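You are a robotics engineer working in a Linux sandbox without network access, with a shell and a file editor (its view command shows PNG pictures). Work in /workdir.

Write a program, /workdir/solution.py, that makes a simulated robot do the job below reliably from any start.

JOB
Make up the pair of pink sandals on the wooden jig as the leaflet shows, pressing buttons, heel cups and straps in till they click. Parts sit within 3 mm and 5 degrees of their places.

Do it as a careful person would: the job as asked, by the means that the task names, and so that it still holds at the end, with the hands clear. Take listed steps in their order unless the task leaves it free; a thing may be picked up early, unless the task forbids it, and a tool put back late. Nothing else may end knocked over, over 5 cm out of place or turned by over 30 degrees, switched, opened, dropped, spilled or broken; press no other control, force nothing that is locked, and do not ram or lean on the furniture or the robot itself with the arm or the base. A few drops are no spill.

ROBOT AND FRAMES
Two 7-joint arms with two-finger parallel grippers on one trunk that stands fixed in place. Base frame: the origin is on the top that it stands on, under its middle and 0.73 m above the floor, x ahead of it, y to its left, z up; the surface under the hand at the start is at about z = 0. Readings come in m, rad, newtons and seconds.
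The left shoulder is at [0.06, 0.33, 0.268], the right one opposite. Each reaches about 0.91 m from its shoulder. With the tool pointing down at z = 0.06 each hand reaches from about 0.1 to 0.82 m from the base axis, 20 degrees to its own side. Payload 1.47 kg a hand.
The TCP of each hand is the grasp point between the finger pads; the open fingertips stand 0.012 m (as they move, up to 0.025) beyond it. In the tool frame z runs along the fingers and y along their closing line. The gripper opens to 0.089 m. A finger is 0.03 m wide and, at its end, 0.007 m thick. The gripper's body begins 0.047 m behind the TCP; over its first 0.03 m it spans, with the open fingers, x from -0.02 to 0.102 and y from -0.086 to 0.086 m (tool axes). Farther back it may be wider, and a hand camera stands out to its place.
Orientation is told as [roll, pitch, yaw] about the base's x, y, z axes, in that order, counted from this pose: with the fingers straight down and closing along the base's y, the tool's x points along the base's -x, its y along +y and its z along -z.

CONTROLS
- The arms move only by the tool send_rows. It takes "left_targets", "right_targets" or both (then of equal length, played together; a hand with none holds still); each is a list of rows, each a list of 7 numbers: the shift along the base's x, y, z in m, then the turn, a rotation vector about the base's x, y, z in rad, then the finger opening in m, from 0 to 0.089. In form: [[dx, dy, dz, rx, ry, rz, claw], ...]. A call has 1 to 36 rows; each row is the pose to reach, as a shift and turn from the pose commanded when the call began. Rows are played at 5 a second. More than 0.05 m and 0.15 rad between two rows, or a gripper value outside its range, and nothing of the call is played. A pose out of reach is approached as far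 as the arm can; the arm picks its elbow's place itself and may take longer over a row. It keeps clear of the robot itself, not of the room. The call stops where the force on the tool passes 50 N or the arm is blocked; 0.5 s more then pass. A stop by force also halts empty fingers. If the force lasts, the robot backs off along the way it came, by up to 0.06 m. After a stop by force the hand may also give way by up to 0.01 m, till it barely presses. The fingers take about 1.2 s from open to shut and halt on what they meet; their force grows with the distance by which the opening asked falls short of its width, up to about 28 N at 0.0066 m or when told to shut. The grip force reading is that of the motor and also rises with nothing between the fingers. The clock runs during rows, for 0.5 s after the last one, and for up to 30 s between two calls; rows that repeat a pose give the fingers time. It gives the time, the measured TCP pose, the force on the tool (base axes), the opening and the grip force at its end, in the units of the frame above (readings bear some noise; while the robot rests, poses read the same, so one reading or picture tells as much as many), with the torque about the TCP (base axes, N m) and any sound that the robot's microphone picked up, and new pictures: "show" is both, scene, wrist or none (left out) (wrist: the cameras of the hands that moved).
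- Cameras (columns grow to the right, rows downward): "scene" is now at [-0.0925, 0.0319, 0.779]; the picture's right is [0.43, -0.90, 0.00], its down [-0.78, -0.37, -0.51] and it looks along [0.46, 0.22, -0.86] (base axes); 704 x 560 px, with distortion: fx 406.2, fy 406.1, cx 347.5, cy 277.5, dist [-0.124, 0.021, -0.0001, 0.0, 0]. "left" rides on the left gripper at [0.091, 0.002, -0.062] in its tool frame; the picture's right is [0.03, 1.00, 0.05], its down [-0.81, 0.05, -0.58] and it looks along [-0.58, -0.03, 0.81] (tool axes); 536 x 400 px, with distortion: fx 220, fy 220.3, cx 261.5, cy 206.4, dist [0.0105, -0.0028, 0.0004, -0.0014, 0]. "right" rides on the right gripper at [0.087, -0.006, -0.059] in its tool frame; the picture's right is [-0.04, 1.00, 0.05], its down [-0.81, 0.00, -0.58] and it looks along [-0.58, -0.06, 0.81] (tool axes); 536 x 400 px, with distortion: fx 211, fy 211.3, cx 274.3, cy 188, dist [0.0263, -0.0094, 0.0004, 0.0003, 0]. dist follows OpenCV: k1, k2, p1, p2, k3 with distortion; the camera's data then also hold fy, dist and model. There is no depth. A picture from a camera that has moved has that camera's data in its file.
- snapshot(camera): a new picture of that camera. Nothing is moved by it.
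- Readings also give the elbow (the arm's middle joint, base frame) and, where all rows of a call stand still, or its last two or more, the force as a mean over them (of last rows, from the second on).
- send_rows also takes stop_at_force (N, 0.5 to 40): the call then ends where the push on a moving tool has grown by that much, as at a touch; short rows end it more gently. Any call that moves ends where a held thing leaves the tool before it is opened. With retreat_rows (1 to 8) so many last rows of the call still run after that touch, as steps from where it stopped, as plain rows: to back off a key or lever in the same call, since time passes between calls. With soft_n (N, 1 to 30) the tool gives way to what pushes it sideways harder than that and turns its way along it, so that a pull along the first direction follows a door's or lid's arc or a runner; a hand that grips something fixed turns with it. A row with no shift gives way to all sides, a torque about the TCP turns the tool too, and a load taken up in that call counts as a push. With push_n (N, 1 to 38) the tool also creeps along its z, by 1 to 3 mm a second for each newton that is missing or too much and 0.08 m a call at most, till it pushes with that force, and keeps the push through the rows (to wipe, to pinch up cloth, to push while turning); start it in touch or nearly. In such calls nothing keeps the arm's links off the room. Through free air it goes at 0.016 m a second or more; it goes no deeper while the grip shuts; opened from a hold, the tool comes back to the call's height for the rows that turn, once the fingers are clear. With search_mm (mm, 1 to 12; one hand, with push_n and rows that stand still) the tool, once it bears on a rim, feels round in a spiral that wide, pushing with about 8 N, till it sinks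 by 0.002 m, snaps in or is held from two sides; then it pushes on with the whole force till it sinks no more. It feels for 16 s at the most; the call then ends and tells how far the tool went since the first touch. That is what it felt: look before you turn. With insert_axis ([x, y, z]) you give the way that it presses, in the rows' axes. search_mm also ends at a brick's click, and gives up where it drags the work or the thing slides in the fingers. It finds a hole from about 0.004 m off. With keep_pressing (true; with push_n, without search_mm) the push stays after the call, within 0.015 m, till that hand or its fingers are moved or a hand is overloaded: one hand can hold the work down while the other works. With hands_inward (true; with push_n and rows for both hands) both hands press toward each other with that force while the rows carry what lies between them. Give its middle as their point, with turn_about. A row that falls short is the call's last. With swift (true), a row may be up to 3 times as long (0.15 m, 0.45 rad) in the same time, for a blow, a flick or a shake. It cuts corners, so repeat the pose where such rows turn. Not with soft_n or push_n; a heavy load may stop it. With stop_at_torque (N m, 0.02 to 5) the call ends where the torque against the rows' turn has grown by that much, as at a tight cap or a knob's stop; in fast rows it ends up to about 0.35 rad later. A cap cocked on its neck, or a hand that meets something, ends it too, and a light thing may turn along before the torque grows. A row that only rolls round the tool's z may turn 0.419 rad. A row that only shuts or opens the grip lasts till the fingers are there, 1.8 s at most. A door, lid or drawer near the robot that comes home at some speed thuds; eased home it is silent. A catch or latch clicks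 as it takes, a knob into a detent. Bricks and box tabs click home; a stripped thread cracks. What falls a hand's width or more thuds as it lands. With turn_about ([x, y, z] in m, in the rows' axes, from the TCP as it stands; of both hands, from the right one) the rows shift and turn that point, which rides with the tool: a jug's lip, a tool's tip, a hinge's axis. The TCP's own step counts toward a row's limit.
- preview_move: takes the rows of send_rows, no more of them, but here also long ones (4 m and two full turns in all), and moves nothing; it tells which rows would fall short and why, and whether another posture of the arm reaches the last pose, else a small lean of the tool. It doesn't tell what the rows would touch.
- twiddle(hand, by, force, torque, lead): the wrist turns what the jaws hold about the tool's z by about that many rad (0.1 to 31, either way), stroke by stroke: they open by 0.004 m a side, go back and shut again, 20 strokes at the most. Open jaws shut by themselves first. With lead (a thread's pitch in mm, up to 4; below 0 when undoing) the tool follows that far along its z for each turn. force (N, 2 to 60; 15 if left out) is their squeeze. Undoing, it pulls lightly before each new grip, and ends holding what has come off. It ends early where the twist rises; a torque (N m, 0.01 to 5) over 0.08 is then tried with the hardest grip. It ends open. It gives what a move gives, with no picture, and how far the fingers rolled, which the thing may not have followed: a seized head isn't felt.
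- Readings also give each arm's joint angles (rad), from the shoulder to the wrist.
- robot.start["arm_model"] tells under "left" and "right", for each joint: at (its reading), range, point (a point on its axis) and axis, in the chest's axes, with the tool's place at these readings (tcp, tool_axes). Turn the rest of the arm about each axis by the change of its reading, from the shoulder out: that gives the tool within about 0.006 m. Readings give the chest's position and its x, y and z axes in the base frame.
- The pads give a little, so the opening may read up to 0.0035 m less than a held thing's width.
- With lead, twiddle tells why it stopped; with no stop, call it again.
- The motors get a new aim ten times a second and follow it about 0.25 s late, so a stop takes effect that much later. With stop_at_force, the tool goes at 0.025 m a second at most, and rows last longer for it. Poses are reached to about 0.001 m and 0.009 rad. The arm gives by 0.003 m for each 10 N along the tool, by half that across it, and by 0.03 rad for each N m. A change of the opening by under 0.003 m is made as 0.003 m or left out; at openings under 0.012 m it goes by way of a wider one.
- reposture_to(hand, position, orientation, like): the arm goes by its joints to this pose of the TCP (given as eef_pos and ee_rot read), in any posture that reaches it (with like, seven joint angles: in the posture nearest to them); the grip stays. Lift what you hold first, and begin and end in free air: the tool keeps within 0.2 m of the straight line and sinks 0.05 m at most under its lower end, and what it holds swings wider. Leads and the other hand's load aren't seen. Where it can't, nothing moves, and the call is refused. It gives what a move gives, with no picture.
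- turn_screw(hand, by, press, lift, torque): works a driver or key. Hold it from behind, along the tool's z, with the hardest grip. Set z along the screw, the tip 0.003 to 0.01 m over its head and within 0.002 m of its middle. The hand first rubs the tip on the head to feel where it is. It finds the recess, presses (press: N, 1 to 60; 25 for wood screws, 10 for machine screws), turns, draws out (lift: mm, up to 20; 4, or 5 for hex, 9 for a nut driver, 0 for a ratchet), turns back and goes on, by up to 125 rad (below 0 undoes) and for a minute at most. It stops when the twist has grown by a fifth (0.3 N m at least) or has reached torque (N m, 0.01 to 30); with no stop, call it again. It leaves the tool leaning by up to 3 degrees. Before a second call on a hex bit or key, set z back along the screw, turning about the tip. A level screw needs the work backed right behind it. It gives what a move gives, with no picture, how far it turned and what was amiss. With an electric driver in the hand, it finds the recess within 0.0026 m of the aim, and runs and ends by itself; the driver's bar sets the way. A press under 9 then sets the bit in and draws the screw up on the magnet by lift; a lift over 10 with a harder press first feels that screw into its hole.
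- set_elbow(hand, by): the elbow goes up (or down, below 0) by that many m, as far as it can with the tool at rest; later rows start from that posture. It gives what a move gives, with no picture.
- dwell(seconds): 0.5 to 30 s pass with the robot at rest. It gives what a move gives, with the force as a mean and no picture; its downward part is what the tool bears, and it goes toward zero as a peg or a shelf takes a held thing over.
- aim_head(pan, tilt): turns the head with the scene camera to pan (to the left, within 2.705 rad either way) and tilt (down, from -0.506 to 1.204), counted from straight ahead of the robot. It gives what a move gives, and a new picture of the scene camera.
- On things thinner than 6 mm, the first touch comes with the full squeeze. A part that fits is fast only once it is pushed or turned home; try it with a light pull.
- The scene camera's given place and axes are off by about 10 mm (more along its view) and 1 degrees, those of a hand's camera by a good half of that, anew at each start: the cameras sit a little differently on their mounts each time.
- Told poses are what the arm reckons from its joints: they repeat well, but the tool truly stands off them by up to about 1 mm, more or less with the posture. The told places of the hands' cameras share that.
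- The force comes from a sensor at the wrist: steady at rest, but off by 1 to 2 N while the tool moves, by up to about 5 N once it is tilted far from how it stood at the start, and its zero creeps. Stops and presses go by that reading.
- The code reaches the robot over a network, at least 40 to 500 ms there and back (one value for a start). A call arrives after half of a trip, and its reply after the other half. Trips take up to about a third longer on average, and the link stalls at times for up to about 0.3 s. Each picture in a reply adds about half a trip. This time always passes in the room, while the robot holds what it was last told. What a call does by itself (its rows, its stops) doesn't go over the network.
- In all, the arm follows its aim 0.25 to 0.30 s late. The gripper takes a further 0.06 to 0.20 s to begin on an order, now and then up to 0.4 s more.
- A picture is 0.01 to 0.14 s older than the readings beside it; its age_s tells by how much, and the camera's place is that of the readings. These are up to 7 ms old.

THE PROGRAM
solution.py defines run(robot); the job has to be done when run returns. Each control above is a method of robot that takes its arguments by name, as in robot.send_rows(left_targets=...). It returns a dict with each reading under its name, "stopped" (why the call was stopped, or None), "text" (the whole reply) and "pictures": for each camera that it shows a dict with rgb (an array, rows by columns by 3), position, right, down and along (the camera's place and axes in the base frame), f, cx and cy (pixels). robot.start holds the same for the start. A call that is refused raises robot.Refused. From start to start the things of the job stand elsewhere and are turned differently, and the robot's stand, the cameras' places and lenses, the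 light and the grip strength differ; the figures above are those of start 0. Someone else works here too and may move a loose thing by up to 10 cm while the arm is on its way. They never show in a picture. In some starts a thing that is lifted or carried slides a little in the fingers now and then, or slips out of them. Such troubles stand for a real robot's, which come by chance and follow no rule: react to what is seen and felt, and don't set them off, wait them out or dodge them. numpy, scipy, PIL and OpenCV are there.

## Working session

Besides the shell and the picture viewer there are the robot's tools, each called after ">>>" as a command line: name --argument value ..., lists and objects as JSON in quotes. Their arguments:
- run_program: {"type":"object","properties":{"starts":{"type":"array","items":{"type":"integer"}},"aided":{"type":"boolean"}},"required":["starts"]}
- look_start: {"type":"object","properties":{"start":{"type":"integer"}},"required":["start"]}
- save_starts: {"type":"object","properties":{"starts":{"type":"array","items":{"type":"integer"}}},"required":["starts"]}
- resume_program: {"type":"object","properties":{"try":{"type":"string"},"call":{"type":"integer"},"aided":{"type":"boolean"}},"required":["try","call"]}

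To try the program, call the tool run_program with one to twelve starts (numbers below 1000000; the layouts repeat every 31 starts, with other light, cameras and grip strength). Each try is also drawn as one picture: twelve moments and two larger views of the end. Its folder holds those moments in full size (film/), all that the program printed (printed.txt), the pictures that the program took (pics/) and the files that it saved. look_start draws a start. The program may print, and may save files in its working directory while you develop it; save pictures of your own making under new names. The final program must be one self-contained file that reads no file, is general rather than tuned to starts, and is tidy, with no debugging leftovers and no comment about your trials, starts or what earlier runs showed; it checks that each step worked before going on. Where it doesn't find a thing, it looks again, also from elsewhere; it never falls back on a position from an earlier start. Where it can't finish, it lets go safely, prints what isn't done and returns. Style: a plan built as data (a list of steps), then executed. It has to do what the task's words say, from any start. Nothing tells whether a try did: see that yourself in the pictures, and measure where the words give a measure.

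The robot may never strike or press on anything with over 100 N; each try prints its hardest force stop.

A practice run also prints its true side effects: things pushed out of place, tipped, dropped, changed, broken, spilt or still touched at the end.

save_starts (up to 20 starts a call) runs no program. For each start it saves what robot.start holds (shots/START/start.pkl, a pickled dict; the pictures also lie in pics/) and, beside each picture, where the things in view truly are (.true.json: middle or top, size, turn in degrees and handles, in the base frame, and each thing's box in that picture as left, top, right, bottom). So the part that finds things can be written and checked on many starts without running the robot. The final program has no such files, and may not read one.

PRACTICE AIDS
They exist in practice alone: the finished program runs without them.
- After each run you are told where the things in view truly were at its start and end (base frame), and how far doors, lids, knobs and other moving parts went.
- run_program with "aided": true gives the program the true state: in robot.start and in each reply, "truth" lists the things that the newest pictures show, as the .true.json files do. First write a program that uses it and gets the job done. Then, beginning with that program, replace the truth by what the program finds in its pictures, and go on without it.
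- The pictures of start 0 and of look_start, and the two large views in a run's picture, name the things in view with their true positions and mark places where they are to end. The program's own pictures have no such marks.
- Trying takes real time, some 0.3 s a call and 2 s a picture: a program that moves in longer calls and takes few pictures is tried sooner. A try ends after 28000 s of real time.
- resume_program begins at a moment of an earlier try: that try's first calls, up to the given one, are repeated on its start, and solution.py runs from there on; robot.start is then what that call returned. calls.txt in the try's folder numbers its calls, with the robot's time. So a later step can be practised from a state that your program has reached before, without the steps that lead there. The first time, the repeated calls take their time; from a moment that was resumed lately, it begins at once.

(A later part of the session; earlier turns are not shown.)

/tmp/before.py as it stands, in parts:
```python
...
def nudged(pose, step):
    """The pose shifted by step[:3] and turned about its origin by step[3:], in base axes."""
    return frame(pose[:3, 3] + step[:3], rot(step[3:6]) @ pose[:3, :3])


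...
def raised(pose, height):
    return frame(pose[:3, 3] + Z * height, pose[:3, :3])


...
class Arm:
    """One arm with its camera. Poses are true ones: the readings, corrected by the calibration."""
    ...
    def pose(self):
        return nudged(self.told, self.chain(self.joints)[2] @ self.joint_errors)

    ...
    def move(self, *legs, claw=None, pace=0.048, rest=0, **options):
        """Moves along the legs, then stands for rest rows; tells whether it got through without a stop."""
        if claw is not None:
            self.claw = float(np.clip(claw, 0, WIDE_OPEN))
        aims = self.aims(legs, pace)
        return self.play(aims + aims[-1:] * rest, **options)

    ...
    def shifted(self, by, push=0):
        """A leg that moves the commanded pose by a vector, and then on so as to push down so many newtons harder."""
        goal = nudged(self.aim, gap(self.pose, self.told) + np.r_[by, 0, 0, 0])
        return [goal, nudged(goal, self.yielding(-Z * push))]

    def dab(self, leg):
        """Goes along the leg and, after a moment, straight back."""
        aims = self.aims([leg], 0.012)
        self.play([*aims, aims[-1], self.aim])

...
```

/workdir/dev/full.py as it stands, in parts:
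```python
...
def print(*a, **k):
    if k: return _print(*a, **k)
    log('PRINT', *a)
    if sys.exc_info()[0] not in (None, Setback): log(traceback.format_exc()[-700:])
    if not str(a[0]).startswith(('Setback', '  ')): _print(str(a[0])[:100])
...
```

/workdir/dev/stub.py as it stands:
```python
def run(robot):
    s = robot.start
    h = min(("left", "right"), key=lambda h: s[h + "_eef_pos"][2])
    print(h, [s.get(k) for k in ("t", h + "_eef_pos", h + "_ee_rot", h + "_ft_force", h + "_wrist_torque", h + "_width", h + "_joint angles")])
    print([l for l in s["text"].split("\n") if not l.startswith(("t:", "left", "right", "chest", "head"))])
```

```bash
cd /workdir && ls runs | sed -n '/^098/,$p' | tr '\n' ' '; for r in runs/098* runs/099* runs/100* runs/101*; do echo; echo $r; cat $r/printed.txt | cut -c1-900; tail -1 $r/calls.txt; done; ls -la --time-style=full-iso runs/ | sed -n '/098/,/105/p' | cut -c30-
```

```text
098_start256 098_start257 098_start258 098_start259 098_start260 098_start261 098_start262 098_start263 098_start264 098_start265 099_start263 100_start260 101_start260 102_start263 103_start256 103_start263 103_start265 104_start260 105_start266 106_start267 106_start268 106_start269 106_start270 106_start271 106_start272 106_start273 106_start274 106_start275 106_start276 106_start277 106_start294 
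runs/098_start256
Both sandals are made up.
813 1151.8 s send_rows

runs/098_start257
Both sandals are made up.
916 1208.8 s send_rows

runs/098_start258
Setback: the fingers didn't close on the midsole
Setback: the arm fell short
Setback: a pose is beyond the left arm's reach
Both sandals are made up.
916 1148.8 s send_rows

runs/098_start259
Both sandals are made up.
806 1081.9 s send_rows

runs/098_start260
Setback: the footbed has left the fingers
Setback: stopped in row 12 (right hand): the held thing left the tool; the commanded pose is now the measured one
Setback: stopped in row 9 (right hand): the held thing left the tool; the commanded pose is now the measured one
Both sandals are made up.
1150 1399.7 s send_rows

runs/098_start261
Both sandals are made up.
919 1192.8 s send_rows

runs/098_start262
Both sandals are made up.
808 997.1 s send_rows

runs/098_start263
Setback: stopped in row 3 (left hand): the held thing left the tool; the commanded pose is now the measured one
Setback: stopped in row 1 (left hand): the held thing left the tool; the commanded pose is now the measured one
Setback: stopped in row 2 (left hand): the held thing left the tool; the commanded pose is now the measured one
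Setback: stopped in row 2 (left hand): the held thing left the tool; the commanded pose is now the measured one
Setback: stopped in row 2 (left hand): the held thing left the tool; the commanded pose is now the measured one
Setback: the left arm finds no way up
Setback: the left arm finds no way up
Setback: a sandal can't be made out on the jig
Setback: the left arm finds no way up
Setback: a sandal can't be made out on the jig
Setback: the left arm finds no way up
Setback: a sandal can't be made out on the jig
Setback: the left arm finds no way up
Setback: a sandal can't be made out on the jig
Setback: the left arm finds no way up
Setback: a sandal can't be made out on the jig
Setback: the left arm finds no way up
Setback: the left arm finds no way up
Setback: a sandal can't be made out on the jig
Setback: the left arm finds no way up
Setback: a sandal can't be made out on the jig
Setback: the left arm finds no way up
Setback: a sandal can't be made out on the jig
Setback: the left arm finds no way up
Setback: a sandal can't be made out on the jig
Setback: the left arm finds no way up
Setback: a sandal can't be made out on the jig
Setback: the left arm finds no way up
Setback: the left arm finds no way up
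Setback: a sandal can't be made out on the jig
Setback: the left arm finds no way up
Setback: a sandal can't be made out on the jig
Setback: the left arm finds no way up
Setback: a sandal can't be made out on the jig
Setback: the left arm finds no way up
Not done: place the buckle strap of the left sandal; press the buckle strap of the left sandal; place the buckle strap of the right sandal; press the buckle strap of the right sandal; place the flower strap of the left sandal; press the flower strap of the left sandal; place the flower strap of the right sandal; press the flower strap of the right sandal; inspect the outsole of the left sandal; inspect the outsole of the right sandal
1689 1883.4 s send_rows

runs/098_start264
Setback: stopped in row 2 (left hand): the held thing left the tool; the commanded pose is now the measured one
Setback: the midsole or something beside it stopped the fingers
Setback: the button has left the fingers
Setback: stopped in row 14 (left hand): the held thing left the tool; the commanded pose is now the measured one
Setback: the left arm finds no way up
Both sandals are made up.
1045 1270.6 s send_rows

runs/098_start265
Setback: stopped in row 5 (left hand): the held thing left the tool; the commanded pose is now the measured one
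Setback: the button wasn't where it was expected
Setback: stopped in row 6 (left hand): the held thing left the tool; the commanded pose is now the measured one
Setback: the heel cup wasn't where it was expected
Setback: the buckle strap had to be pushed into the open
Setback: the flower strap had to be pushed into the open
Setback: stopped in row 1 (left hand): the held thing left the tool; the commanded pose is now the measured one
Both sandals are made up.
1132 1395.5 s send_rows

runs/099_start263
now [-0.401  1.529  0.002  0.044 -0.005  1.578  0.728] [0.715 0.609 0.058] [-0.008 -0.001 -1.   ] strain 0.49730382453631394 sag 0.114 post [-0.401  1.142 -0.     0.757 -0.002  1.251  0.729]
   still 1 every row is in reach
   up 2 every row is in reach
   in 2 left hand would fall short: row 1, 2 (row 1: joint 4 at its end (1 is at the shoulder); short by 0.018 m and 0.0 rad; another posture of the arm reaches the last pose)
   in slow 6 left hand would fall short: row 2, 3, 4, 5, 6 (row 2: joint 4 at its end (1 is at the shoulder); short by 0.009 m and 0.0 rad; another posture of the arm reaches the last pose)
   in+up 2 left hand would fall short: row 1, 2 (row 1: joint 4 at its end (1 is at the shoulder); short by 0.023 m and 0.0 rad; another posture of the arm reaches the last pose)
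  aloft None
elbow [-0.394  1.504  2.136  0.047 -2.135  1.672  0.775] [0.715 0.608 0.059] [-0.01  -0.001 -1.   ] strain 0.49965239752243945 sag 0.026 post [-0.4    1.144 -0.     0.75  -0.003  1.257  0.731]
   still 1 every row is in reach
   up 2 every row is in reach
   in 2 left hand would fall short: row 1, 2 (row 1: joint 4 at its end (1 is at the shoulder); short by 0.018 m and 0.0 rad; another posture of the arm reaches the last pose)
   in slow 5 left hand would fall short: row 2, 3, 4, 5 (row 2: joint 4 at its end (1 is at the shoulder); short by 0.012 m and 0.0 rad; another posture of the arm reaches the last pose)
   in+up 2 left hand would fall short: row 1, 2 (row 1: joint 4 at its end (1 is at the shoulder); short by 0.023 m and 0.0 rad; another posture of the arm reaches the last pose)
  aloft None
795 1236.3 s preview_move

runs/100_start260
right [626.2, [0.3798, 0.1173, 0.074], [0.0, -0.002, -0.683], [0.3, -1.5, 2.0], [-0.09, -0.12, 0.01], 0.0083, [-1.597, -0.564, 2.477, 1.88, 0.452, 0.853, -1.81]]
[]
515 626.2 s send_rows

runs/101_start260
right [630.0, [0.3809, 0.1151, 0.0688], [-0.009, -0.009, -0.684], [-1.9, 0.2, 1.7], [-0.04, -0.06, 0.01], 0.0079, [-1.59, -0.583, 2.464, 1.874, 0.463, 0.857, -1.813]]
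['heard: snap', 'stops so far: 1, the hardest at 78 N', 'stopped in row 1 (right hand): the force on the tool passed its limit at 78 N (the readings are from after the stop); the commanded pose is now the measured one']
518 630.0 s send_rows
096 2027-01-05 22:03:08.559280988 +0000 091_start242
096 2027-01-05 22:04:08.279283507 +0000 092_start242
096 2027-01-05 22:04:24.335484867 +0000 093_start242
096 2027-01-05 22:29:31.217289272 +0000 094_start242
096 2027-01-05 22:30:52.829292715 +0000 095_start242
096 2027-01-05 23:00:06.001366661 +0000 096_start222
096 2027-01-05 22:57:32.529360187 +0000 096_start226
096 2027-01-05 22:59:26.261364984 +0000 096_start231
096 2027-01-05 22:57:07.389359127 +0000 096_start244
096 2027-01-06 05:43:59.662388796 +0000 097_start254
096 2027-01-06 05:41:15.034381852 +0000 097_start255
096 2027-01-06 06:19:28.582478590 +0000 098_start256
096 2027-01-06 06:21:06.042482701 +0000 098_start257
096 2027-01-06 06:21:42.930484257 +0000 098_start258
096 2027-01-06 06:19:29.682478637 +0000 098_start259
096 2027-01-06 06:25:07.794492898 +0000 098_start260
096 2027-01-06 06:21:28.326483641 +0000 098_start261
096 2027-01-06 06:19:04.126477559 +0000 098_start262
096 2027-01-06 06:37:42.362524724 +0000 098_start263
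096 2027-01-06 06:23:31.270488826 +0000 098_start264
096 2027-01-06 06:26:38.262496713 +0000 098_start265
096 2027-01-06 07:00:25.426582216 +0000 099_start263
096 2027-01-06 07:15:23.118620079 +0000 100_start260
096 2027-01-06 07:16:13.074622186 +0000 101_start260
096 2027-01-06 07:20:02.974631883 +0000 102_start263
096 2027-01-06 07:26:31.726648280 +0000 103_start256
096 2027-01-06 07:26:45.422648857 +0000 103_start263
096 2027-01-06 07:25:49.642646505 +0000 103_start265
096 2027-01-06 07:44:21.846693416 +0000 104_start260
096 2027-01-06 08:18:01.038778582 +0000 105_start266
```

```bash
cd /workdir && cat > pp.py <<'E'
import sys,re
for run in sys.argv[1:]:
    L=[l.split() for l in open(f'runs/{run}/calls.txt')]
    prev=0;seq=[]
    for l in L:
        t=float(l[1]);seq.append((int(l[0]),{'send_rows':'r','preview_move':'p','snapshot':'S','set_elbow':'e','reposture_to':'R'}.get(l[3],'x'),t-prev));prev=t
    s=''.join(x[1] for x in seq)
    print('==',run)
    for m in re.finditer(r'pr{5,}(?=[peR])',s):
        print('  ',' '.join(f'{n}:{d:.1f}' for n,k,d in seq[m.start()+1:m.end()]))
E
python pp.py 106_start272 106_start275 106_start276 097_start260
```

```text
== 106_start272
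   400:1.1 401:1.2 402:1.0 403:1.2 404:1.0
   433:0.8 434:1.2 435:0.9 436:0.8 437:1.8 438:1.0
   470:0.8 471:1.2 472:0.8 473:0.8 474:0.8 475:1.0 476:1.6 477:1.1
   507:0.8 508:1.2 509:0.8 510:0.8 511:1.6 512:1.0
   544:1.0 545:1.2 546:1.0 547:0.8 548:0.8 549:0.9 550:1.6 551:1.0
   578:1.0 579:1.3 580:0.8 581:0.8 582:0.8 583:0.8 584:1.7 585:1.1
   638:1.2 639:1.3 640:0.9 641:1.7 642:1.0
   720:1.2 721:1.3 722:1.0 723:1.6 724:1.0
   780:1.2 781:1.3 782:1.0 783:0.8 784:0.8 785:0.8 786:1.4 787:1.1
   864:1.2 865:1.2 866:1.0 867:0.8 868:0.8 869:2.2 870:1.0
== 106_start275
   330:1.0 331:1.4 332:1.0 333:1.8 334:1.2
   391:1.0 392:1.4 393:1.2 394:2.3 395:1.2
   440:1.1 441:1.4 442:1.0 443:2.4 444:1.1
   495:1.0 496:1.4 497:1.2 498:1.8 499:1.2
   526:1.2 527:1.4 528:1.0 529:2.7 530:1.2
   563:1.2 564:1.4 565:1.0 566:1.0 567:1.0 568:2.3 569:1.2
   600:1.4 601:1.4 602:1.2 603:1.8 604:1.3
   643:1.4 644:1.3 645:1.2 646:1.0 647:1.4 648:1.2
   741:1.4 742:1.4 743:1.2 744:1.0 745:1.8 746:1.1
   778:1.4 779:1.4 780:1.0 781:1.8 782:1.2
== 106_start276
   450:1.2 451:1.5 452:1.3 453:1.9 454:1.4
   510:1.2 511:1.6 512:1.2 513:2.1 514:1.3
   551:2.0 552:2.3 553:1.3 554:2.0 555:1.5
   609:1.1 610:1.6 611:1.1 612:1.9 613:1.4
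   662:1.4 663:1.5 664:1.3 665:2.6 666:1.4
   718:1.4 719:1.5 720:1.2 721:1.9 722:1.4
   774:1.5 775:1.5 776:1.3 777:1.2 778:1.2 779:1.1 780:1.9 781:1.3
   861:1.7 862:1.6 863:1.3 864:1.9 865:1.3
   897:1.5 898:1.5 899:1.3 900:1.1 901:1.1 902:2.0 903:1.3
   981:1.6 982:1.6 983:1.1 984:2.0 985:1.3Traceback (most recent call last):
  File "/workdir/pp.py", line 3, in <module>
    L=[l.split() for l in open(f'runs/{run}/calls.txt')]
                          ~~~~^^^^^^^^^^^^^^^^^^^^^^^^^
FileNotFoundError: [Errno 2] No such file or directory: 'runs/097_start260/calls.txt'
```

```bash
cd /workdir && cp dev/stub.py solution.py
```

```text
(no output)
```

>>> resume_program --try "106_start272" --call 584

```text
start 272: the program ran to its end; ended at 686 s after 0 calls; force stops 1, the hardest at 141 N; side effects: the hand isn't clear of sa cup r; picture: runs/107_start272/film.png
truly, at the start (base frame, m): left black outsole middle [0.263, 0.208, 0.013], turned 0.0 degrees; left cork midsole middle [0.242, 0.339, 0.001], turned 6.0 degrees; left cream footbed middle [0.223, 0.425, -0.001], turned 11.0 degrees; right black outsole middle [0.21, -0.147, 0.013], turned -165.0 degrees; right cork midsole middle [0.337, -0.218, 0.001], turned 3.0 degrees; right cream footbed middle [0.277, -0.343, -0.001], turned -8.0 degrees; teal cushion button middle [0.09, 0.209, -0.001], turned -120.0 degrees; teal cushion button middle [0.11, 0.074, -0.001], turned -10.0 degrees; pink heel cup middle [0.419, 0.252, 0.02], turned 6.0 degrees; pink buckle strap middle [0.488, 0.489, 0.004], turned -176.0 degrees; pink flower strap middle [0.552, 0.355, 0.005], turned -22.0 degrees; teal cushion button middle [0.112, -0.004, -0.001], turned 53.0 degrees; teal cushion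 button middle [0.167, -0.003, -0.001], turned -141.0 degrees; pink heel cup middle [0.554, -0.262, 0.016], turned -79.0 degrees; pink buckle strap middle [0.656, -0.293, 0.004], turned -180.0 degrees; pink flower strap middle [0.369, -0.097, 0.005], turned -31.0 degrees
truly, at the end (base frame, m): left black outsole middle [0.355, 0.113, 0.027], turned 6.0 degrees; left cork midsole middle [0.355, 0.113, 0.025], turned 5.0 degrees; left cream footbed middle [0.355, 0.113, 0.036], turned 6.0 degrees; right black outsole middle [0.366, -0.006, 0.027], turned 6.0 degrees; right cork midsole middle [0.366, -0.006, 0.025], turned 6.0 degrees; right cream footbed middle [0.365, -0.006, 0.036], turned 7.0 degrees; teal cushion button middle [0.296, 0.107, 0.046], turned -106.0 degrees; teal cushion button middle [0.373, 0.116, 0.046], turned -32.0 degrees; pink heel cup middle [0.297, 0.107, 0.054], turned 5.0 degrees; pink buckle strap middle [0.488, 0.489, 0.004], turned -176.0 degrees; pink flower strap middle [0.552, 0.355, 0.005], turned -22.0 degrees; teal cushion button middle [0.307, -0.013, 0.046], turned -17.0 degrees; teal cushion button middle [0.384, -0.005, 0.046], turned -173.0 degrees; pink heel cup middle [0.307, -0.013, 0.054], turned 7.0 degrees; pink buckle strap middle [0.656, -0.293, 0.004], turned -180.0 degrees; pink flower strap middle [0.369, -0.097, 0.005], turned -31.0 degrees
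right [686.3, [0.3196, -0.0107, 0.1024], [-0.005, -0.004, 0.104], [0.2, -0.2, 0.1], [0.03, 0.03, 0.0], 0.0343, [0.297, 0.01, 0.595, 2.429, -0.017, 0.703, -2.342]]
['heard: snap', 'stops so far: 1, the hardest at 141 N']
```

```bash
cd /workdir; ls -la --time-style=full-iso runs/ | sed -n '/106_start294/,$p' | cut -c30-; ls runs/107_start272/ runs/107_start272/film; nproc; uptime; grep -n "def dab" -B2 -A6 src_105/20_arm.py; ls runs | sed 's/_start.*//' | uniq -c | awk '{printf "%s:%s ", $2,$1}'
```

```text
096 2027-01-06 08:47:47.190853919 +0000 106_start294
096 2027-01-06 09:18:25.846931470 +0000 107_start272
runs/107_start272/:
calls.txt
film
film.png
printed.txt
solution.py

runs/107_start272/film:
00_0s.png
01_27s.png
02_71s.png
03_95s.png
04_148s.png
05_189s.png
06_240s.png
07_300s.png
08_374s.png
09_465s.png
10_575s.png
11_686s.png
2
 09:18:35 up 13:32,  0 users,  load average: 0.00, 0.00, 0.27
196-        return [goal, nudged(goal, self.yielding(-Z * push))]
197-
198:    def dab(self, leg):
199-        """Goes along the leg and, after a moment, straight back."""
200-        aims = self.aims([leg], 0.012)
201-        self.play([*aims, aims[-1], self.aim])
202-
203-    def settle(self, goal):
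204-        """Goes to a goal close by, and makes up for what the joints fall short of it sideways."""
002:1 004:1 005:3 006:1 007:1 008:1 009:1 010:1 011:1 013:6 014:2 015:1 016:2 017:6 018:1 019:1 020:1 021:1 022:1 023:1 024:8 025:1 026:1 027:1 028:1 029:1 030:1 031:1 032:3 033:1 034:5 035:2 036:6 037:6 038:1 039:1 040:1 041:1 042:1 043:1 044:1 045:1 046:1 047:1 048:1 049:1 050:1 051:7 052:12 053:1 054:12 055:7 056:1 057:1 058:1 059:1 060:1 061:1 062:1 063:12 064:12 065:1 066:1 067:12 068:1 069:1 070:12 071:1 072:1 073:1 074:1 075:1 076:1 077:1 078:12 079:1 080:1 081:1 082:1 083:1 084:1 085:1 086:3 087:12 088:1 089:1 090:1 091:1 092:1 093:1 094:1 095:1 096:4 097:2 098:10 099:1 100:1 101:1 102:1 103:3 104:1 105:1 106:12 107:1 
```

```bash
cd /workdir && cat dev/cyc.py dev/cyc4.py dev/cyc5.py dev/poptest.py; ls runs/*/log.txt | wc -l; grep -l "passed its limit" runs/*/log.txt; grep -h "passed its limit" runs/*/log.txt | cut -c1-220
```

```text
import numpy as np
np.set_printoptions(suppress=True,precision=2)
C,DX,DY,TILT,N,SIG=0.004,0.005,0.005,(0.03,0.05),100,.0008
def run(robot):
    rng=np.random.default_rng()
    up=np.array([0.0070,-0.0012,0.0152])
    def go(a,c=C,turn=(0,0),**k): return robot.send_rows(left_targets=[[*map(float,p),*turn,0,c] for p in a],**k)
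    r=go([up*.7,up+[0,0,.006]],0.);print(r['stopped'])
    if r['stopped']: r=go([[0,0,.006]],0.)
    home=np.array([0.3847+DX,0.2792+DY,0.0795])
    r=go([home+[0,0,.006]-r['left_eef_pos']]*8,turn=TILT)
    r=go([home-r['left_eef_pos']])
    print(r['stopped'],r['left_ft_force'],r['left_width'])
    r=go([-up*.25,-up*.5,-up*.75,-up],show='wrist');print((r['left_eef_pos']-home)*1000,r['left_ft_force'],r['left_wrist_torque'],r['left_width'],r['left_ee_rot'])
    r=go([up/2,up])
    n=0
    for k in range(N):
        a=[]
        for j in range(4):
            d=home-np.array(r['left_eef_pos'])+np.r_[rng.normal(0,SIG,2),0]
            a+=[d-up*s for s in (0,.25,.5,.75,1,1,.66,.33,-.1)]
        r=go(a)
        if r['stopped']:
            n+=1
            if n<8 or 'force' in r['stopped']: print(k,r['stopped'][:80])
            r=go([[0,0,.006]])
    print(n);go([[0,0,.03]])
import numpy as np
np.set_printoptions(suppress=True, precision=1)
def run(robot):
    def go(a, c, **k): return robot.send_rows(left_targets=[[*map(float, p), c] for p in a], **k)
    Z = np.array([0, 0, 1., 0, 0, 0]); up = np.array([.0065,-.0055,.0165,-.019,-.02,0]); HOME=np.array([.2945,.1071,.0796])
    r = go([.008 * Z], 0.); L=0.; c=.024
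    y=-(.0155*np.cos(L)+.025*np.sin(L)); z=-(.0155*np.sin(L)-.025*np.cos(L))-.02426+.0005
    home = HOME + (-.113*y,y,z)
    r = go([np.r_[home + [0, 0, .008] - r['left_eef_pos'], L*s*.994, L*s*.113, 0] for s in (.5,1,1,1)], c)
    r = go([np.r_[home - [0, 0, .002] - r['left_eef_pos'], 0, 0, 0]], c, show='wrist')
    print((r['left_eef_pos'] - home) * 1000)
    r = go([-.0025 * Z], c)
    for k in (4.6, 1, 1, -2.6, -4) + (4.6,-4.6)*3:
        r = go([-up * k / 8,-up * k / 4], c, show='wrist' if k==.7 else 'none')
        print((r['left_eef_pos'] - home) * 1000, r['left_ft_force'], r['left_wrist_torque'], r['left_width'], r.get('heard'), r['stopped'])
        if r['stopped']: break
    r = go([.02 * Z], c)
    r = go([np.r_[HOME + [0, 0, .008] - r['left_eef_pos'], 0, 0, 0]] * 4, 0.)
    r = go([np.r_[HOME - [0, 0, .0045] - r['left_eef_pos'], 0, 0, 0]], 0.)
    for k in (4,-4)*6:
        r = go([-up * k / 8,-up * k / 4], 0.)
        if r['stopped']: print('closed', r['stopped']); break
    r = go([.02 * Z], 0.)
import numpy as np
np.set_printoptions(suppress=True, precision=1)
def run(robot):
    def go(a, c, **k): return robot.send_rows(left_targets=[[*map(float, p), c] for p in a], **k)
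    Z = np.array([0, 0, 1., 0, 0, 0]); up = np.array([.0065,-.0055,.0165,-.019,-.02,0]); home=np.array(robot.start['left_eef_pos']); c=.015
    for n,k in enumerate((1,1,1,.6,-3.2)+(3.2,-3.2)*8):
        r = go([-up * k / 8,-up * k / 4], c)
        if n<7 or n>18 or r['stopped']: print(n,(r['left_eef_pos'] - home) * 1000, r['left_ft_force'], r['left_width'], r.get('heard'), r['stopped'])
        if r['stopped']: break
    r = go([0*Z], .035); r = go([.03 * Z], .035)
import numpy as np
def run(robot):
    st = {"r": robot.start}
    def mv(tag, d, claw, n=3, **kw):
        rows = [[*(np.array(d) * 1e-3 * (k + 1) / n), 0, 0, 0, claw] for k in range(n)]
        r = st["r"] = robot.send_rows(left_targets=rows, show="wrist", **kw)
        tr = [(t["name"][-12:], round(t["middle"][2] * 1000, 1)) for t in r.get("truth", []) if "middle" in t and abs(t["middle"][1] - 0.05) < 0.03]
        print(tag, r["left_eef_pos"], r["left_ft_force"], r["left_width"], "HEARD", r.get("heard"), bool(r["stopped"]), [z for _, z in tr])
        return tr
    print(mv("still", (0, 0, 0), 0.052))
    for k in range(4):
        mv("open", (0, 0, 0), 0.066, 1)
        p = np.array(st["r"]["left_eef_pos"]) * 1000
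        mv("down", np.array([429.6, 42.9, 62]) - p, 0.066)
        mv("shut", (0, 0, 0), 0.052, 1)
        mv("up", (0, 0, 4), 0.052)
        mv("up", (0, 0, 4), 0.052)
        mv("aside", (-2, 0, 0), 0.052)
        mv("aside", (-1, 0, 0), 0.052)
        mv("back", (3, 0, 0), 0.052)
        mv("low", (0, 0, -6), 0.052, stop_at_force=5)
140
runs/006_start27/log.txt
runs/024_start120/log.txt
runs/024_start94/log.txt
runs/032_start103/log.txt
runs/037_start117/log.txt
runs/052_start139/log.txt
runs/054_start173/log.txt
runs/055_start185/log.txt
runs/064_start202/log.txt
runs/064_start206/log.txt
runs/070_start221/log.txt
runs/086_start226/log.txt
[156 t222]   > stops so far: 1, the hardest at 50 N | stopped in row 1 (left hand): the force on the tool passed its limit at 50 N (the readings are from after the stop); the commanded pose is now the measured one
[482 t629]   > stopped in row 1 (left hand): the force on the tool passed its limit at 50 N (the readings are from after the stop); the commanded pose is now the measured one
[594 t734]   > stopped in row 3 (left hand): the force on the tool passed its limit at 128 N (the readings are from after the stop); the commanded pose is now the measured one
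[416 t536]   > stopped in row 2 (left hand): the force on the tool passed its limit at 63 N (the readings are from after the stop); the commanded pose is now the measured one
[416 t536] PRINT Setback: stopped in row 2 (left hand): the force on the tool passed its limit at 63 N (the readings are from after the stop); the commanded pose is now the measured one
[416 t564]   > stopped in row 2 (left hand): the force on the tool passed its limit at 258 N (the readings are from after the stop); the commanded pose is now the measured one
[171 t236]   > stopped in row 20 (left hand): the force on the tool passed its limit at 57 N (the readings are from after the stop); the commanded pose is now the measured one
[171 t236] PRINT Setback: stopped in row 20 (left hand): the force on the tool passed its limit at 57 N (the readings are from after the stop); the commanded pose is now the measured one
[581 t784]   > stopped in row 20 (left hand): the force on the tool passed its limit at 53 N (the readings are from after the stop); the commanded pose is now the measured one
[581 t784] PRINT Setback: stopped in row 20 (left hand): the force on the tool passed its limit at 53 N (the readings are from after the stop); the commanded pose is now the measured one
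[583 t793]   > stopped in row 13 (left hand): the force on the tool passed its limit at 50 N (the readings are from after the stop); the commanded pose is now the measured one
[583 t793] PRINT Setback: stopped in row 13 (left hand): the force on the tool passed its limit at 50 N (the readings are from after the stop); the commanded pose is now the measured one
[587 t807]   > stopped in row 12 (left hand): the force on the tool passed its limit at 50 N (the readings are from after the stop); the commanded pose is now the measured one
[587 t807] PRINT Setback: stopped in row 12 (left hand): the force on the tool passed its limit at 50 N (the readings are from after the stop); the commanded pose is now the measured one
[909 t1315]   > the left wrist leant on something, up to 6 N | stopped in row 8 (left hand): the force on the tool passed its limit at 57 N (the readings are from after the stop); the commanded pose is now the measured o
[528 t736]   > heard: snap | stopped in row 4 (left hand): the force on the tool passed its limit at 53 N (the readings are from after the stop); the commanded pose is now the measured one
[508 t610]   > heard: snap | stopped in row 5 (left hand): the force on the tool passed its limit at 284 N (the readings are from after the stop); the commanded pose is now the measured one
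[739 t1175]   > stopped in row 2 (left hand): the force on the tool passed its limit at 52 N (the readings are from after the stop); the commanded pose is now the measured one
[739 t1175] PRINT Setback: stopped in row 2 (left hand): the force on the tool passed its limit at 52 N (the readings are from after the stop); the commanded pose is now the measured one
[486 t680]   > heard: snap | stopped in row 5 (left hand): the force on the tool passed its limit at 50 N (the readings are from after the stop); the commanded pose is now the measured one
[217 t359]   > stopped in row 13 (right hand): the force on the tool passed its limit at 50 N (the readings are from after the stop); the commanded pose is now the measured one
[1312 t1681]   > heard: snap | stopped in row 4 (left hand): the force on the tool passed its limit at 54 N (the readings are from after the stop); the commanded pose is now the measured one
```

>>> resume_program --try "106_start272" --call 402

```text
start 272: the program ran to its end; ended at 484 s after 0 calls; force stops 0; side effects: the hand isn't clear of sa footbed l; picture: runs/108_start272/film.png
truly, at the start (base frame, m): left black outsole middle [0.263, 0.208, 0.013], turned 0.0 degrees; left cork midsole middle [0.242, 0.339, 0.001], turned 6.0 degrees; left cream footbed middle [0.223, 0.425, -0.001], turned 11.0 degrees; right black outsole middle [0.21, -0.147, 0.013], turned -165.0 degrees; right cork midsole middle [0.337, -0.218, 0.001], turned 3.0 degrees; right cream footbed middle [0.277, -0.343, -0.001], turned -8.0 degrees; teal cushion button middle [0.09, 0.209, -0.001], turned -120.0 degrees; teal cushion button middle [0.11, 0.074, -0.001], turned -10.0 degrees; pink heel cup middle [0.419, 0.252, 0.02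], turned 6.0 degrees; pink buckle strap middle [0.488, 0.489, 0.004], turned -176.0 degrees; pink flower strap middle [0.552, 0.355, 0.005], turned -22.0 degrees; teal cushion button middle [0.112, -0.004, -0.001], turned 53.0 degrees; teal cushion button middle [0.167, -0.003, -0.001], turned -141.0 degrees; pink heel cup middle [0.554, -0.262, 0.016], turned -79.0 degrees; pink buckle strap middle [0.656, -0.293, 0.004], turned -180.0 degrees; pink flower strap middle [0.369, -0.097, 0.005], turned -31.0 degrees
truly, at the end (base frame, m): left black outsole middle [0.354, 0.113, 0.027], turned 6.0 degrees; left cork midsole middle [0.353, 0.113, 0.025], turned 6.0 degrees; left cream footbed middle [0.354, 0.114, 0.036], turned 7.0 degrees; right black outsole middle [0.366, -0.006, 0.027], turned 6.0 degrees; right cork midsole middle [0.366, -0.006, 0.025], turned 6.0 degrees; right cream footbed middle [0.366, -0.006, 0.036], turned 6.0 degrees; teal cushion button middle [0.295, 0.107, 0.047], turned -104.0 degrees; teal cushion button middle [0.11, 0.074, -0.001], turned -10.0 degrees; pink heel cup middle [0.419, 0.252, 0.02], turned 6.0 degrees; pink buckle strap middle [0.488, 0.489, 0.004], turned -176.0 degrees; pink flower strap middle [0.552, 0.355, 0.005], turned -22.0 degrees; teal cushion button middle [0.112, -0.004, -0.001], turned 53.0 degrees; teal cushion button middle [0.167, -0.003, -0.001], turned -141.0 degrees; pink heel cup middle [0.554, -0.262, 0.016], turned -79.0 degrees; pink buckle strap middle [0.656, -0.293, 0.004], turned -180.0 degrees; pink flower strap middle [0.369, -0.097, 0.005], turned -31.0 degrees
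left [483.9, [0.2949, 0.1076, 0.08], [0.002, 0.002, 2.206], [0.0, 1.0, -0.4], [-0.15, -0.01, 0.0], 0.0088, [0.449, -0.223, 0.328, 2.751, 0.127, 0.604, -0.271]]
[]
```

>>> resume_program --try "106_start272" --call 403

```text
start 272: the program ran to its end; ended at 485 s after 0 calls; force stops 1, the hardest at 141 N; side effects: the hand isn't clear of sa footbed l; picture: runs/109_start272/film.png
truly, at the start (base frame, m): left black outsole middle [0.263, 0.208, 0.013], turned 0.0 degrees; left cork midsole middle [0.242, 0.339, 0.001], turned 6.0 degrees; left cream footbed middle [0.223, 0.425, -0.001], turned 11.0 degrees; right black outsole middle [0.21, -0.147, 0.013], turned -165.0 degrees; right cork midsole middle [0.337, -0.218, 0.001], turned 3.0 degrees; right cream footbed middle [0.277, -0.343, -0.001], turned -8.0 degrees; teal cushion button middle [0.09, 0.209, -0.001], turned -120.0 degrees; teal cushion button middle [0.11, 0.074, -0.001], turned -10.0 degrees; pink heel cup middle [0.419, 0.252, 0.02], turned 6.0 degrees; pink buckle strap middle [0.488, 0.489, 0.004], turned -176.0 degrees; pink flower strap middle [0.552, 0.355, 0.005], turned -22.0 degrees; teal cushion button middle [0.112, -0.004, -0.001], turned 53.0 degrees; teal cushion button middle [0.167, -0.003, -0.001], turned -141.0 degrees; pink heel cup middle [0.554, -0.262, 0.016], turned -79.0 degrees; pink buckle strap middle [0.656, -0.293, 0.004], turned -180.0 degrees; pink flower strap middle [0.369, -0.097, 0.005], turned -31.0 degrees
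truly, at the end (base frame, m): left black outsole middle [0.355, 0.113, 0.027], turned 6.0 degrees; left cork midsole middle [0.355, 0.113, 0.025], turned 5.0 degrees; left cream footbed middle [0.355, 0.113, 0.036], turned 6.0 degrees; right black outsole middle [0.366, -0.006, 0.027], turned 6.0 degrees; right cork midsole middle [0.366, -0.006, 0.025], turned 6.0 degrees; right cream footbed middle [0.366, -0.006, 0.036], turned 6.0 degrees; teal cushion button middle [0.296, 0.107, 0.046], turned -106.0 degrees; teal cushion button middle [0.11, 0.074, -0.001], turned -10.0 degrees; pink heel cup middle [0.419, 0.252, 0.02], turned 6.0 degrees; pink buckle strap middle [0.488, 0.489, 0.004], turned -176.0 degrees; teal cushion button middle [0.112, -0.004, -0.001], turned 53.0 degrees; teal cushion button middle [0.167, -0.003, -0.001], turned -141.0 degrees; pink heel cup middle [0.554, -0.262, 0.016], turned -79.0 degrees; pink buckle strap middle [0.656, -0.293, 0.004], turned -180.0 degrees; pink flower strap middle [0.369, -0.097, 0.005], turned -31.0 degrees; sandal leaflet middle [0.593, 0.078, 0.12], turned -84.0 degrees
left [485.1, [0.294, 0.1084, 0.0757], [-0.002, 0.002, 2.208], [-0.1, 0.6, 0.7], [-0.15, -0.04, 0.01], 0.0088, [0.447, -0.213, 0.332, 2.759, 0.122, 0.586, -0.264]]
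['heard: snap', 'stops so far: 1, the hardest at 141 N', 'stopped in row 3 (left hand): the force on the tool passed its limit at 141 N (the readings are from after the stop); the commanded pose is now the measured one']
```

```bash
cd /workdir && cat build.py && cat > dev/jolt.py <<'E'
np.set_printoptions(suppress=True, precision=1, linewidth=200)
import re
def run(robot):
    arm = Arm(robot, "left"); arm.claw = 0.0088; home = arm.pose; rng = np.random.default_rng(); out = []
    for k in range(40):
        if k: arm.move(nudged(home, np.r_[rng.normal(0, .0005, 2), 0, 0, 0, 0]))
        c = arm.clicks
        arm.dab(arm.shifted(Z * (0.076 - arm.pose[2, 3]), 34))
        out.append(('snap' if arm.clicks > c else '') + (re.sub(r'\D+', ' ', arm.stopped) if arm.stopped else '.'))
    print(' '.join(out))
    arm.move(raised(home, 0.03))
E
python build.py dev/jolt.py
```

```text
import glob,sys
# build.py [-n MAXPREFIX] [dev files...]
a=sys.argv[1:]; top='99'
if a[:1]==['-n']: top=a[1]; a=a[2:]
s=''.join(open(f).read() for f in sorted(glob.glob('src/*.py')) if f[4:6]<=top).rstrip('\n')+'\n'
if not a:
    import ast
    drop={k for n in ast.walk(ast.parse(s)) if isinstance(n,ast.Expr) and isinstance(n.value,ast.Call) and getattr(n.value.func,'id','')=='note' for k in range(n.lineno,n.end_lineno+1)}
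    s=''.join(l for k,l in enumerate(s.splitlines(True),1) if k not in drop)
for f in a: s+='\n\n'+open(f).read()
open('solution.py','w').write(s); compile(s,'solution.py','exec'); print(s.count('\n'),'lines')
import dis,builtins,types
def walk(c):
    yield c
    for k in c.co_consts:
        if isinstance(k,types.CodeType): yield from walk(k)
code=compile(s,'solution.py','exec'); g={'__name__':'x'}; exec(code,g)
miss={i.argval for c in walk(code) for i in dis.get_instructions(c) if i.opname=='LOAD_GLOBAL' and i.argval not in g and not hasattr(builtins,i.argval)}
print('UNDEFINED',miss) if miss else print('names ok', 'run' in g)
2261 lines
UNDEFINED {'note'}
```

>>> resume_program --try "106_start272" --call 402

```text
start 272: the program crashed; ended at 484 s after 0 calls; force stops 0; side effects: the hand isn't clear of sa footbed l; picture: runs/110_start272/film.png
truly, at the start (base frame, m): left black outsole middle [0.263, 0.208, 0.013], turned 0.0 degrees; left cork midsole middle [0.242, 0.339, 0.001], turned 6.0 degrees; left cream footbed middle [0.223, 0.425, -0.001], turned 11.0 degrees; right black outsole middle [0.21, -0.147, 0.013], turned -165.0 degrees; right cork midsole middle [0.337, -0.218, 0.001], turned 3.0 degrees; right cream footbed middle [0.277, -0.343, -0.001], turned -8.0 degrees; teal cushion button middle [0.09, 0.209, -0.001], turned -120.0 degrees; teal cushion button middle [0.11, 0.074, -0.001], turned -10.0 degrees; pink heel cup middle [0.419, 0.252, 0.02], turned 6.0 degrees; pink buckle strap middle [0.488, 0.489, 0.004], turned -176.0 degrees; pink flower strap middle [0.552, 0.355, 0.005], turned -22.0 degrees; teal cushion button middle [0.112, -0.004, -0.001], turned 53.0 degrees; teal cushion button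 middle [0.167, -0.003, -0.001], turned -141.0 degrees; pink heel cup middle [0.554, -0.262, 0.016], turned -79.0 degrees; pink buckle strap middle [0.656, -0.293, 0.004], turned -180.0 degrees; pink flower strap middle [0.369, -0.097, 0.005], turned -31.0 degrees
truly, at the end (base frame, m): left black outsole middle [0.354, 0.113, 0.027], turned 6.0 degrees; left cork midsole middle [0.353, 0.113, 0.025], turned 6.0 degrees; left cream footbed middle [0.354, 0.114, 0.036], turned 7.0 degrees; right black outsole middle [0.366, -0.006, 0.027], turned 6.0 degrees; right cork midsole middle [0.366, -0.006, 0.025], turned 6.0 degrees; right cream footbed middle [0.366, -0.006, 0.036], turned 6.0 degrees; teal cushion button middle [0.295, 0.107, 0.047], turned -104.0 degrees; teal cushion button middle [0.11, 0.074, -0.001], turned -10.0 degrees; pink heel cup middle [0.419, 0.252, 0.02], turned 6.0 degrees; pink buckle strap middle [0.488, 0.489, 0.004], turned -176.0 degrees; teal cushion button middle [0.112, -0.004, -0.001], turned 53.0 degrees; teal cushion button middle [0.167, -0.003, -0.001], turned -141.0 degrees; pink heel cup middle [0.554, -0.262, 0.016], turned -79.0 degrees; pink buckle strap middle [0.656, -0.293, 0.004], turned -180.0 degrees; pink flower strap middle [0.369, -0.097, 0.005], turned -31.0 degrees; sandal leaflet middle [0.593, 0.078, 0.12], turned -84.0 degrees
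Traceback (most recent call last):
  File "solution.py", line 2254, in run
    arm = Arm(robot, "left"); arm.claw = 0.0088; home = arm.pose; rng = np.random.default_rng(); out = []
  File "solution.py", line 343, in __init__
    self.mount = self.told_mount = inv(self.told) @ told_camera(start["pictures"][name])
                                                                ~~~~~~~~~~~~~~~~~^^^^^^
KeyError: 'left'
```

```bash
cd /workdir && cat > dev/jolt0.py <<'E'
np.set_printoptions(suppress=True, precision=1, linewidth=200)
import re
def note(*a, **k): pass
def make(robot, name="left"):
    global told_camera
    told_camera = lambda p: np.eye(4)
    robot.start.setdefault("pictures", {})[name] = None
    return Arm(robot, name)
def tag(arm, c):
    return ('snap' if arm.clicks > c else '') + ('[' + re.sub(r'\D+', ' ', arm.stopped) + ']' if arm.stopped else '.')
E
cat > dev/jolt.py <<'E'
def run(robot):
    arm = make(robot); arm.claw = 0.0088; home = arm.pose; rng = np.random.default_rng(); out = []
    for k in range(40):
        if k: arm.move(nudged(home, np.r_[rng.normal(0, .0005, 2), 0, 0, 0, 0]))
        c = arm.clicks
        arm.dab(arm.shifted(Z * (0.076 - arm.pose[2, 3]), 34))
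        out.append(tag(arm, c))
    print(' '.join(out))
    arm.move(raised(home, 0.03))
E
python build.py dev/jolt0.py dev/jolt.py
```

```text
2271 lines
names ok True
```

>>> resume_program --try "106_start272" --call 402

```text
start 272: the program ran to its end; ended at 586 s after 80 calls; force stops 0; side effects: none; picture: runs/111_start272/film.png
truly, at the start (base frame, m): left black outsole middle [0.263, 0.208, 0.013], turned 0.0 degrees; left cork midsole middle [0.242, 0.339, 0.001], turned 6.0 degrees; left cream footbed middle [0.223, 0.425, -0.001], turned 11.0 degrees; right black outsole middle [0.21, -0.147, 0.013], turned -165.0 degrees; right cork midsole middle [0.337, -0.218, 0.001], turned 3.0 degrees; right cream footbed middle [0.277, -0.343, -0.001], turned -8.0 degrees; teal cushion button middle [0.09, 0.209, -0.001], turned -120.0 degrees; teal cushion button middle [0.11, 0.074, -0.001], turned -10.0 degrees; pink heel cup middle [0.419, 0.252, 0.02], turned 6.0 degrees; pink buckle strap middle [0.488, 0.489, 0.004], turned -176.0 degrees; pink flower strap middle [0.552, 0.355, 0.005], turned -22.0 degrees; teal cushion button middle [0.112, -0.004, -0.001], turned 53.0 degrees; teal cushion button middle [0.167, -0.003, -0.001], turned -141.0 degrees; pink heel cup middle [0.554, -0.262, 0.016], turned -79.0 degrees; pink buckle strap middle [0.656, -0.293, 0.004], turned -180.0 degrees; pink flower strap middle [0.369, -0.097, 0.005], turned -31.0 degrees
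truly, at the end (base frame, m): left black outsole middle [0.353, 0.113, 0.027], turned 6.0 degrees; left cork midsole middle [0.353, 0.113, 0.025], turned 6.0 degrees; left cream footbed middle [0.352, 0.113, 0.036], turned 6.0 degrees; right black outsole middle [0.366, -0.006, 0.027], turned 6.0 degrees; right cork midsole middle [0.366, -0.006, 0.025], turned 6.0 degrees; right cream footbed middle [0.366, -0.006, 0.036], turned 6.0 degrees; teal cushion button middle [0.294, 0.107, 0.046], turned -105.0 degrees; teal cushion button middle [0.11, 0.074, -0.001], turned -10.0 degrees; pink heel cup middle [0.419, 0.252, 0.02], turned 6.0 degrees; pink buckle strap middle [0.488, 0.489, 0.004], turned -176.0 degrees; teal cushion button middle [0.112, -0.004, -0.001], turned 53.0 degrees; teal cushion button middle [0.167, -0.003, -0.001], turned -141.0 degrees; pink heel cup middle [0.554, -0.262, 0.016], turned -79.0 degrees; pink buckle strap middle [0.656, -0.293, 0.004], turned -180.0 degrees; pink flower strap middle [0.369, -0.097, 0.005], turned -31.0 degrees; sandal leaflet middle [0.593, 0.078, 0.12], turned -84.0 degrees
snap. . . . . . . . . . . . . . . . . . . . . . . . . . . . . . . . . . . . . . . .
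```

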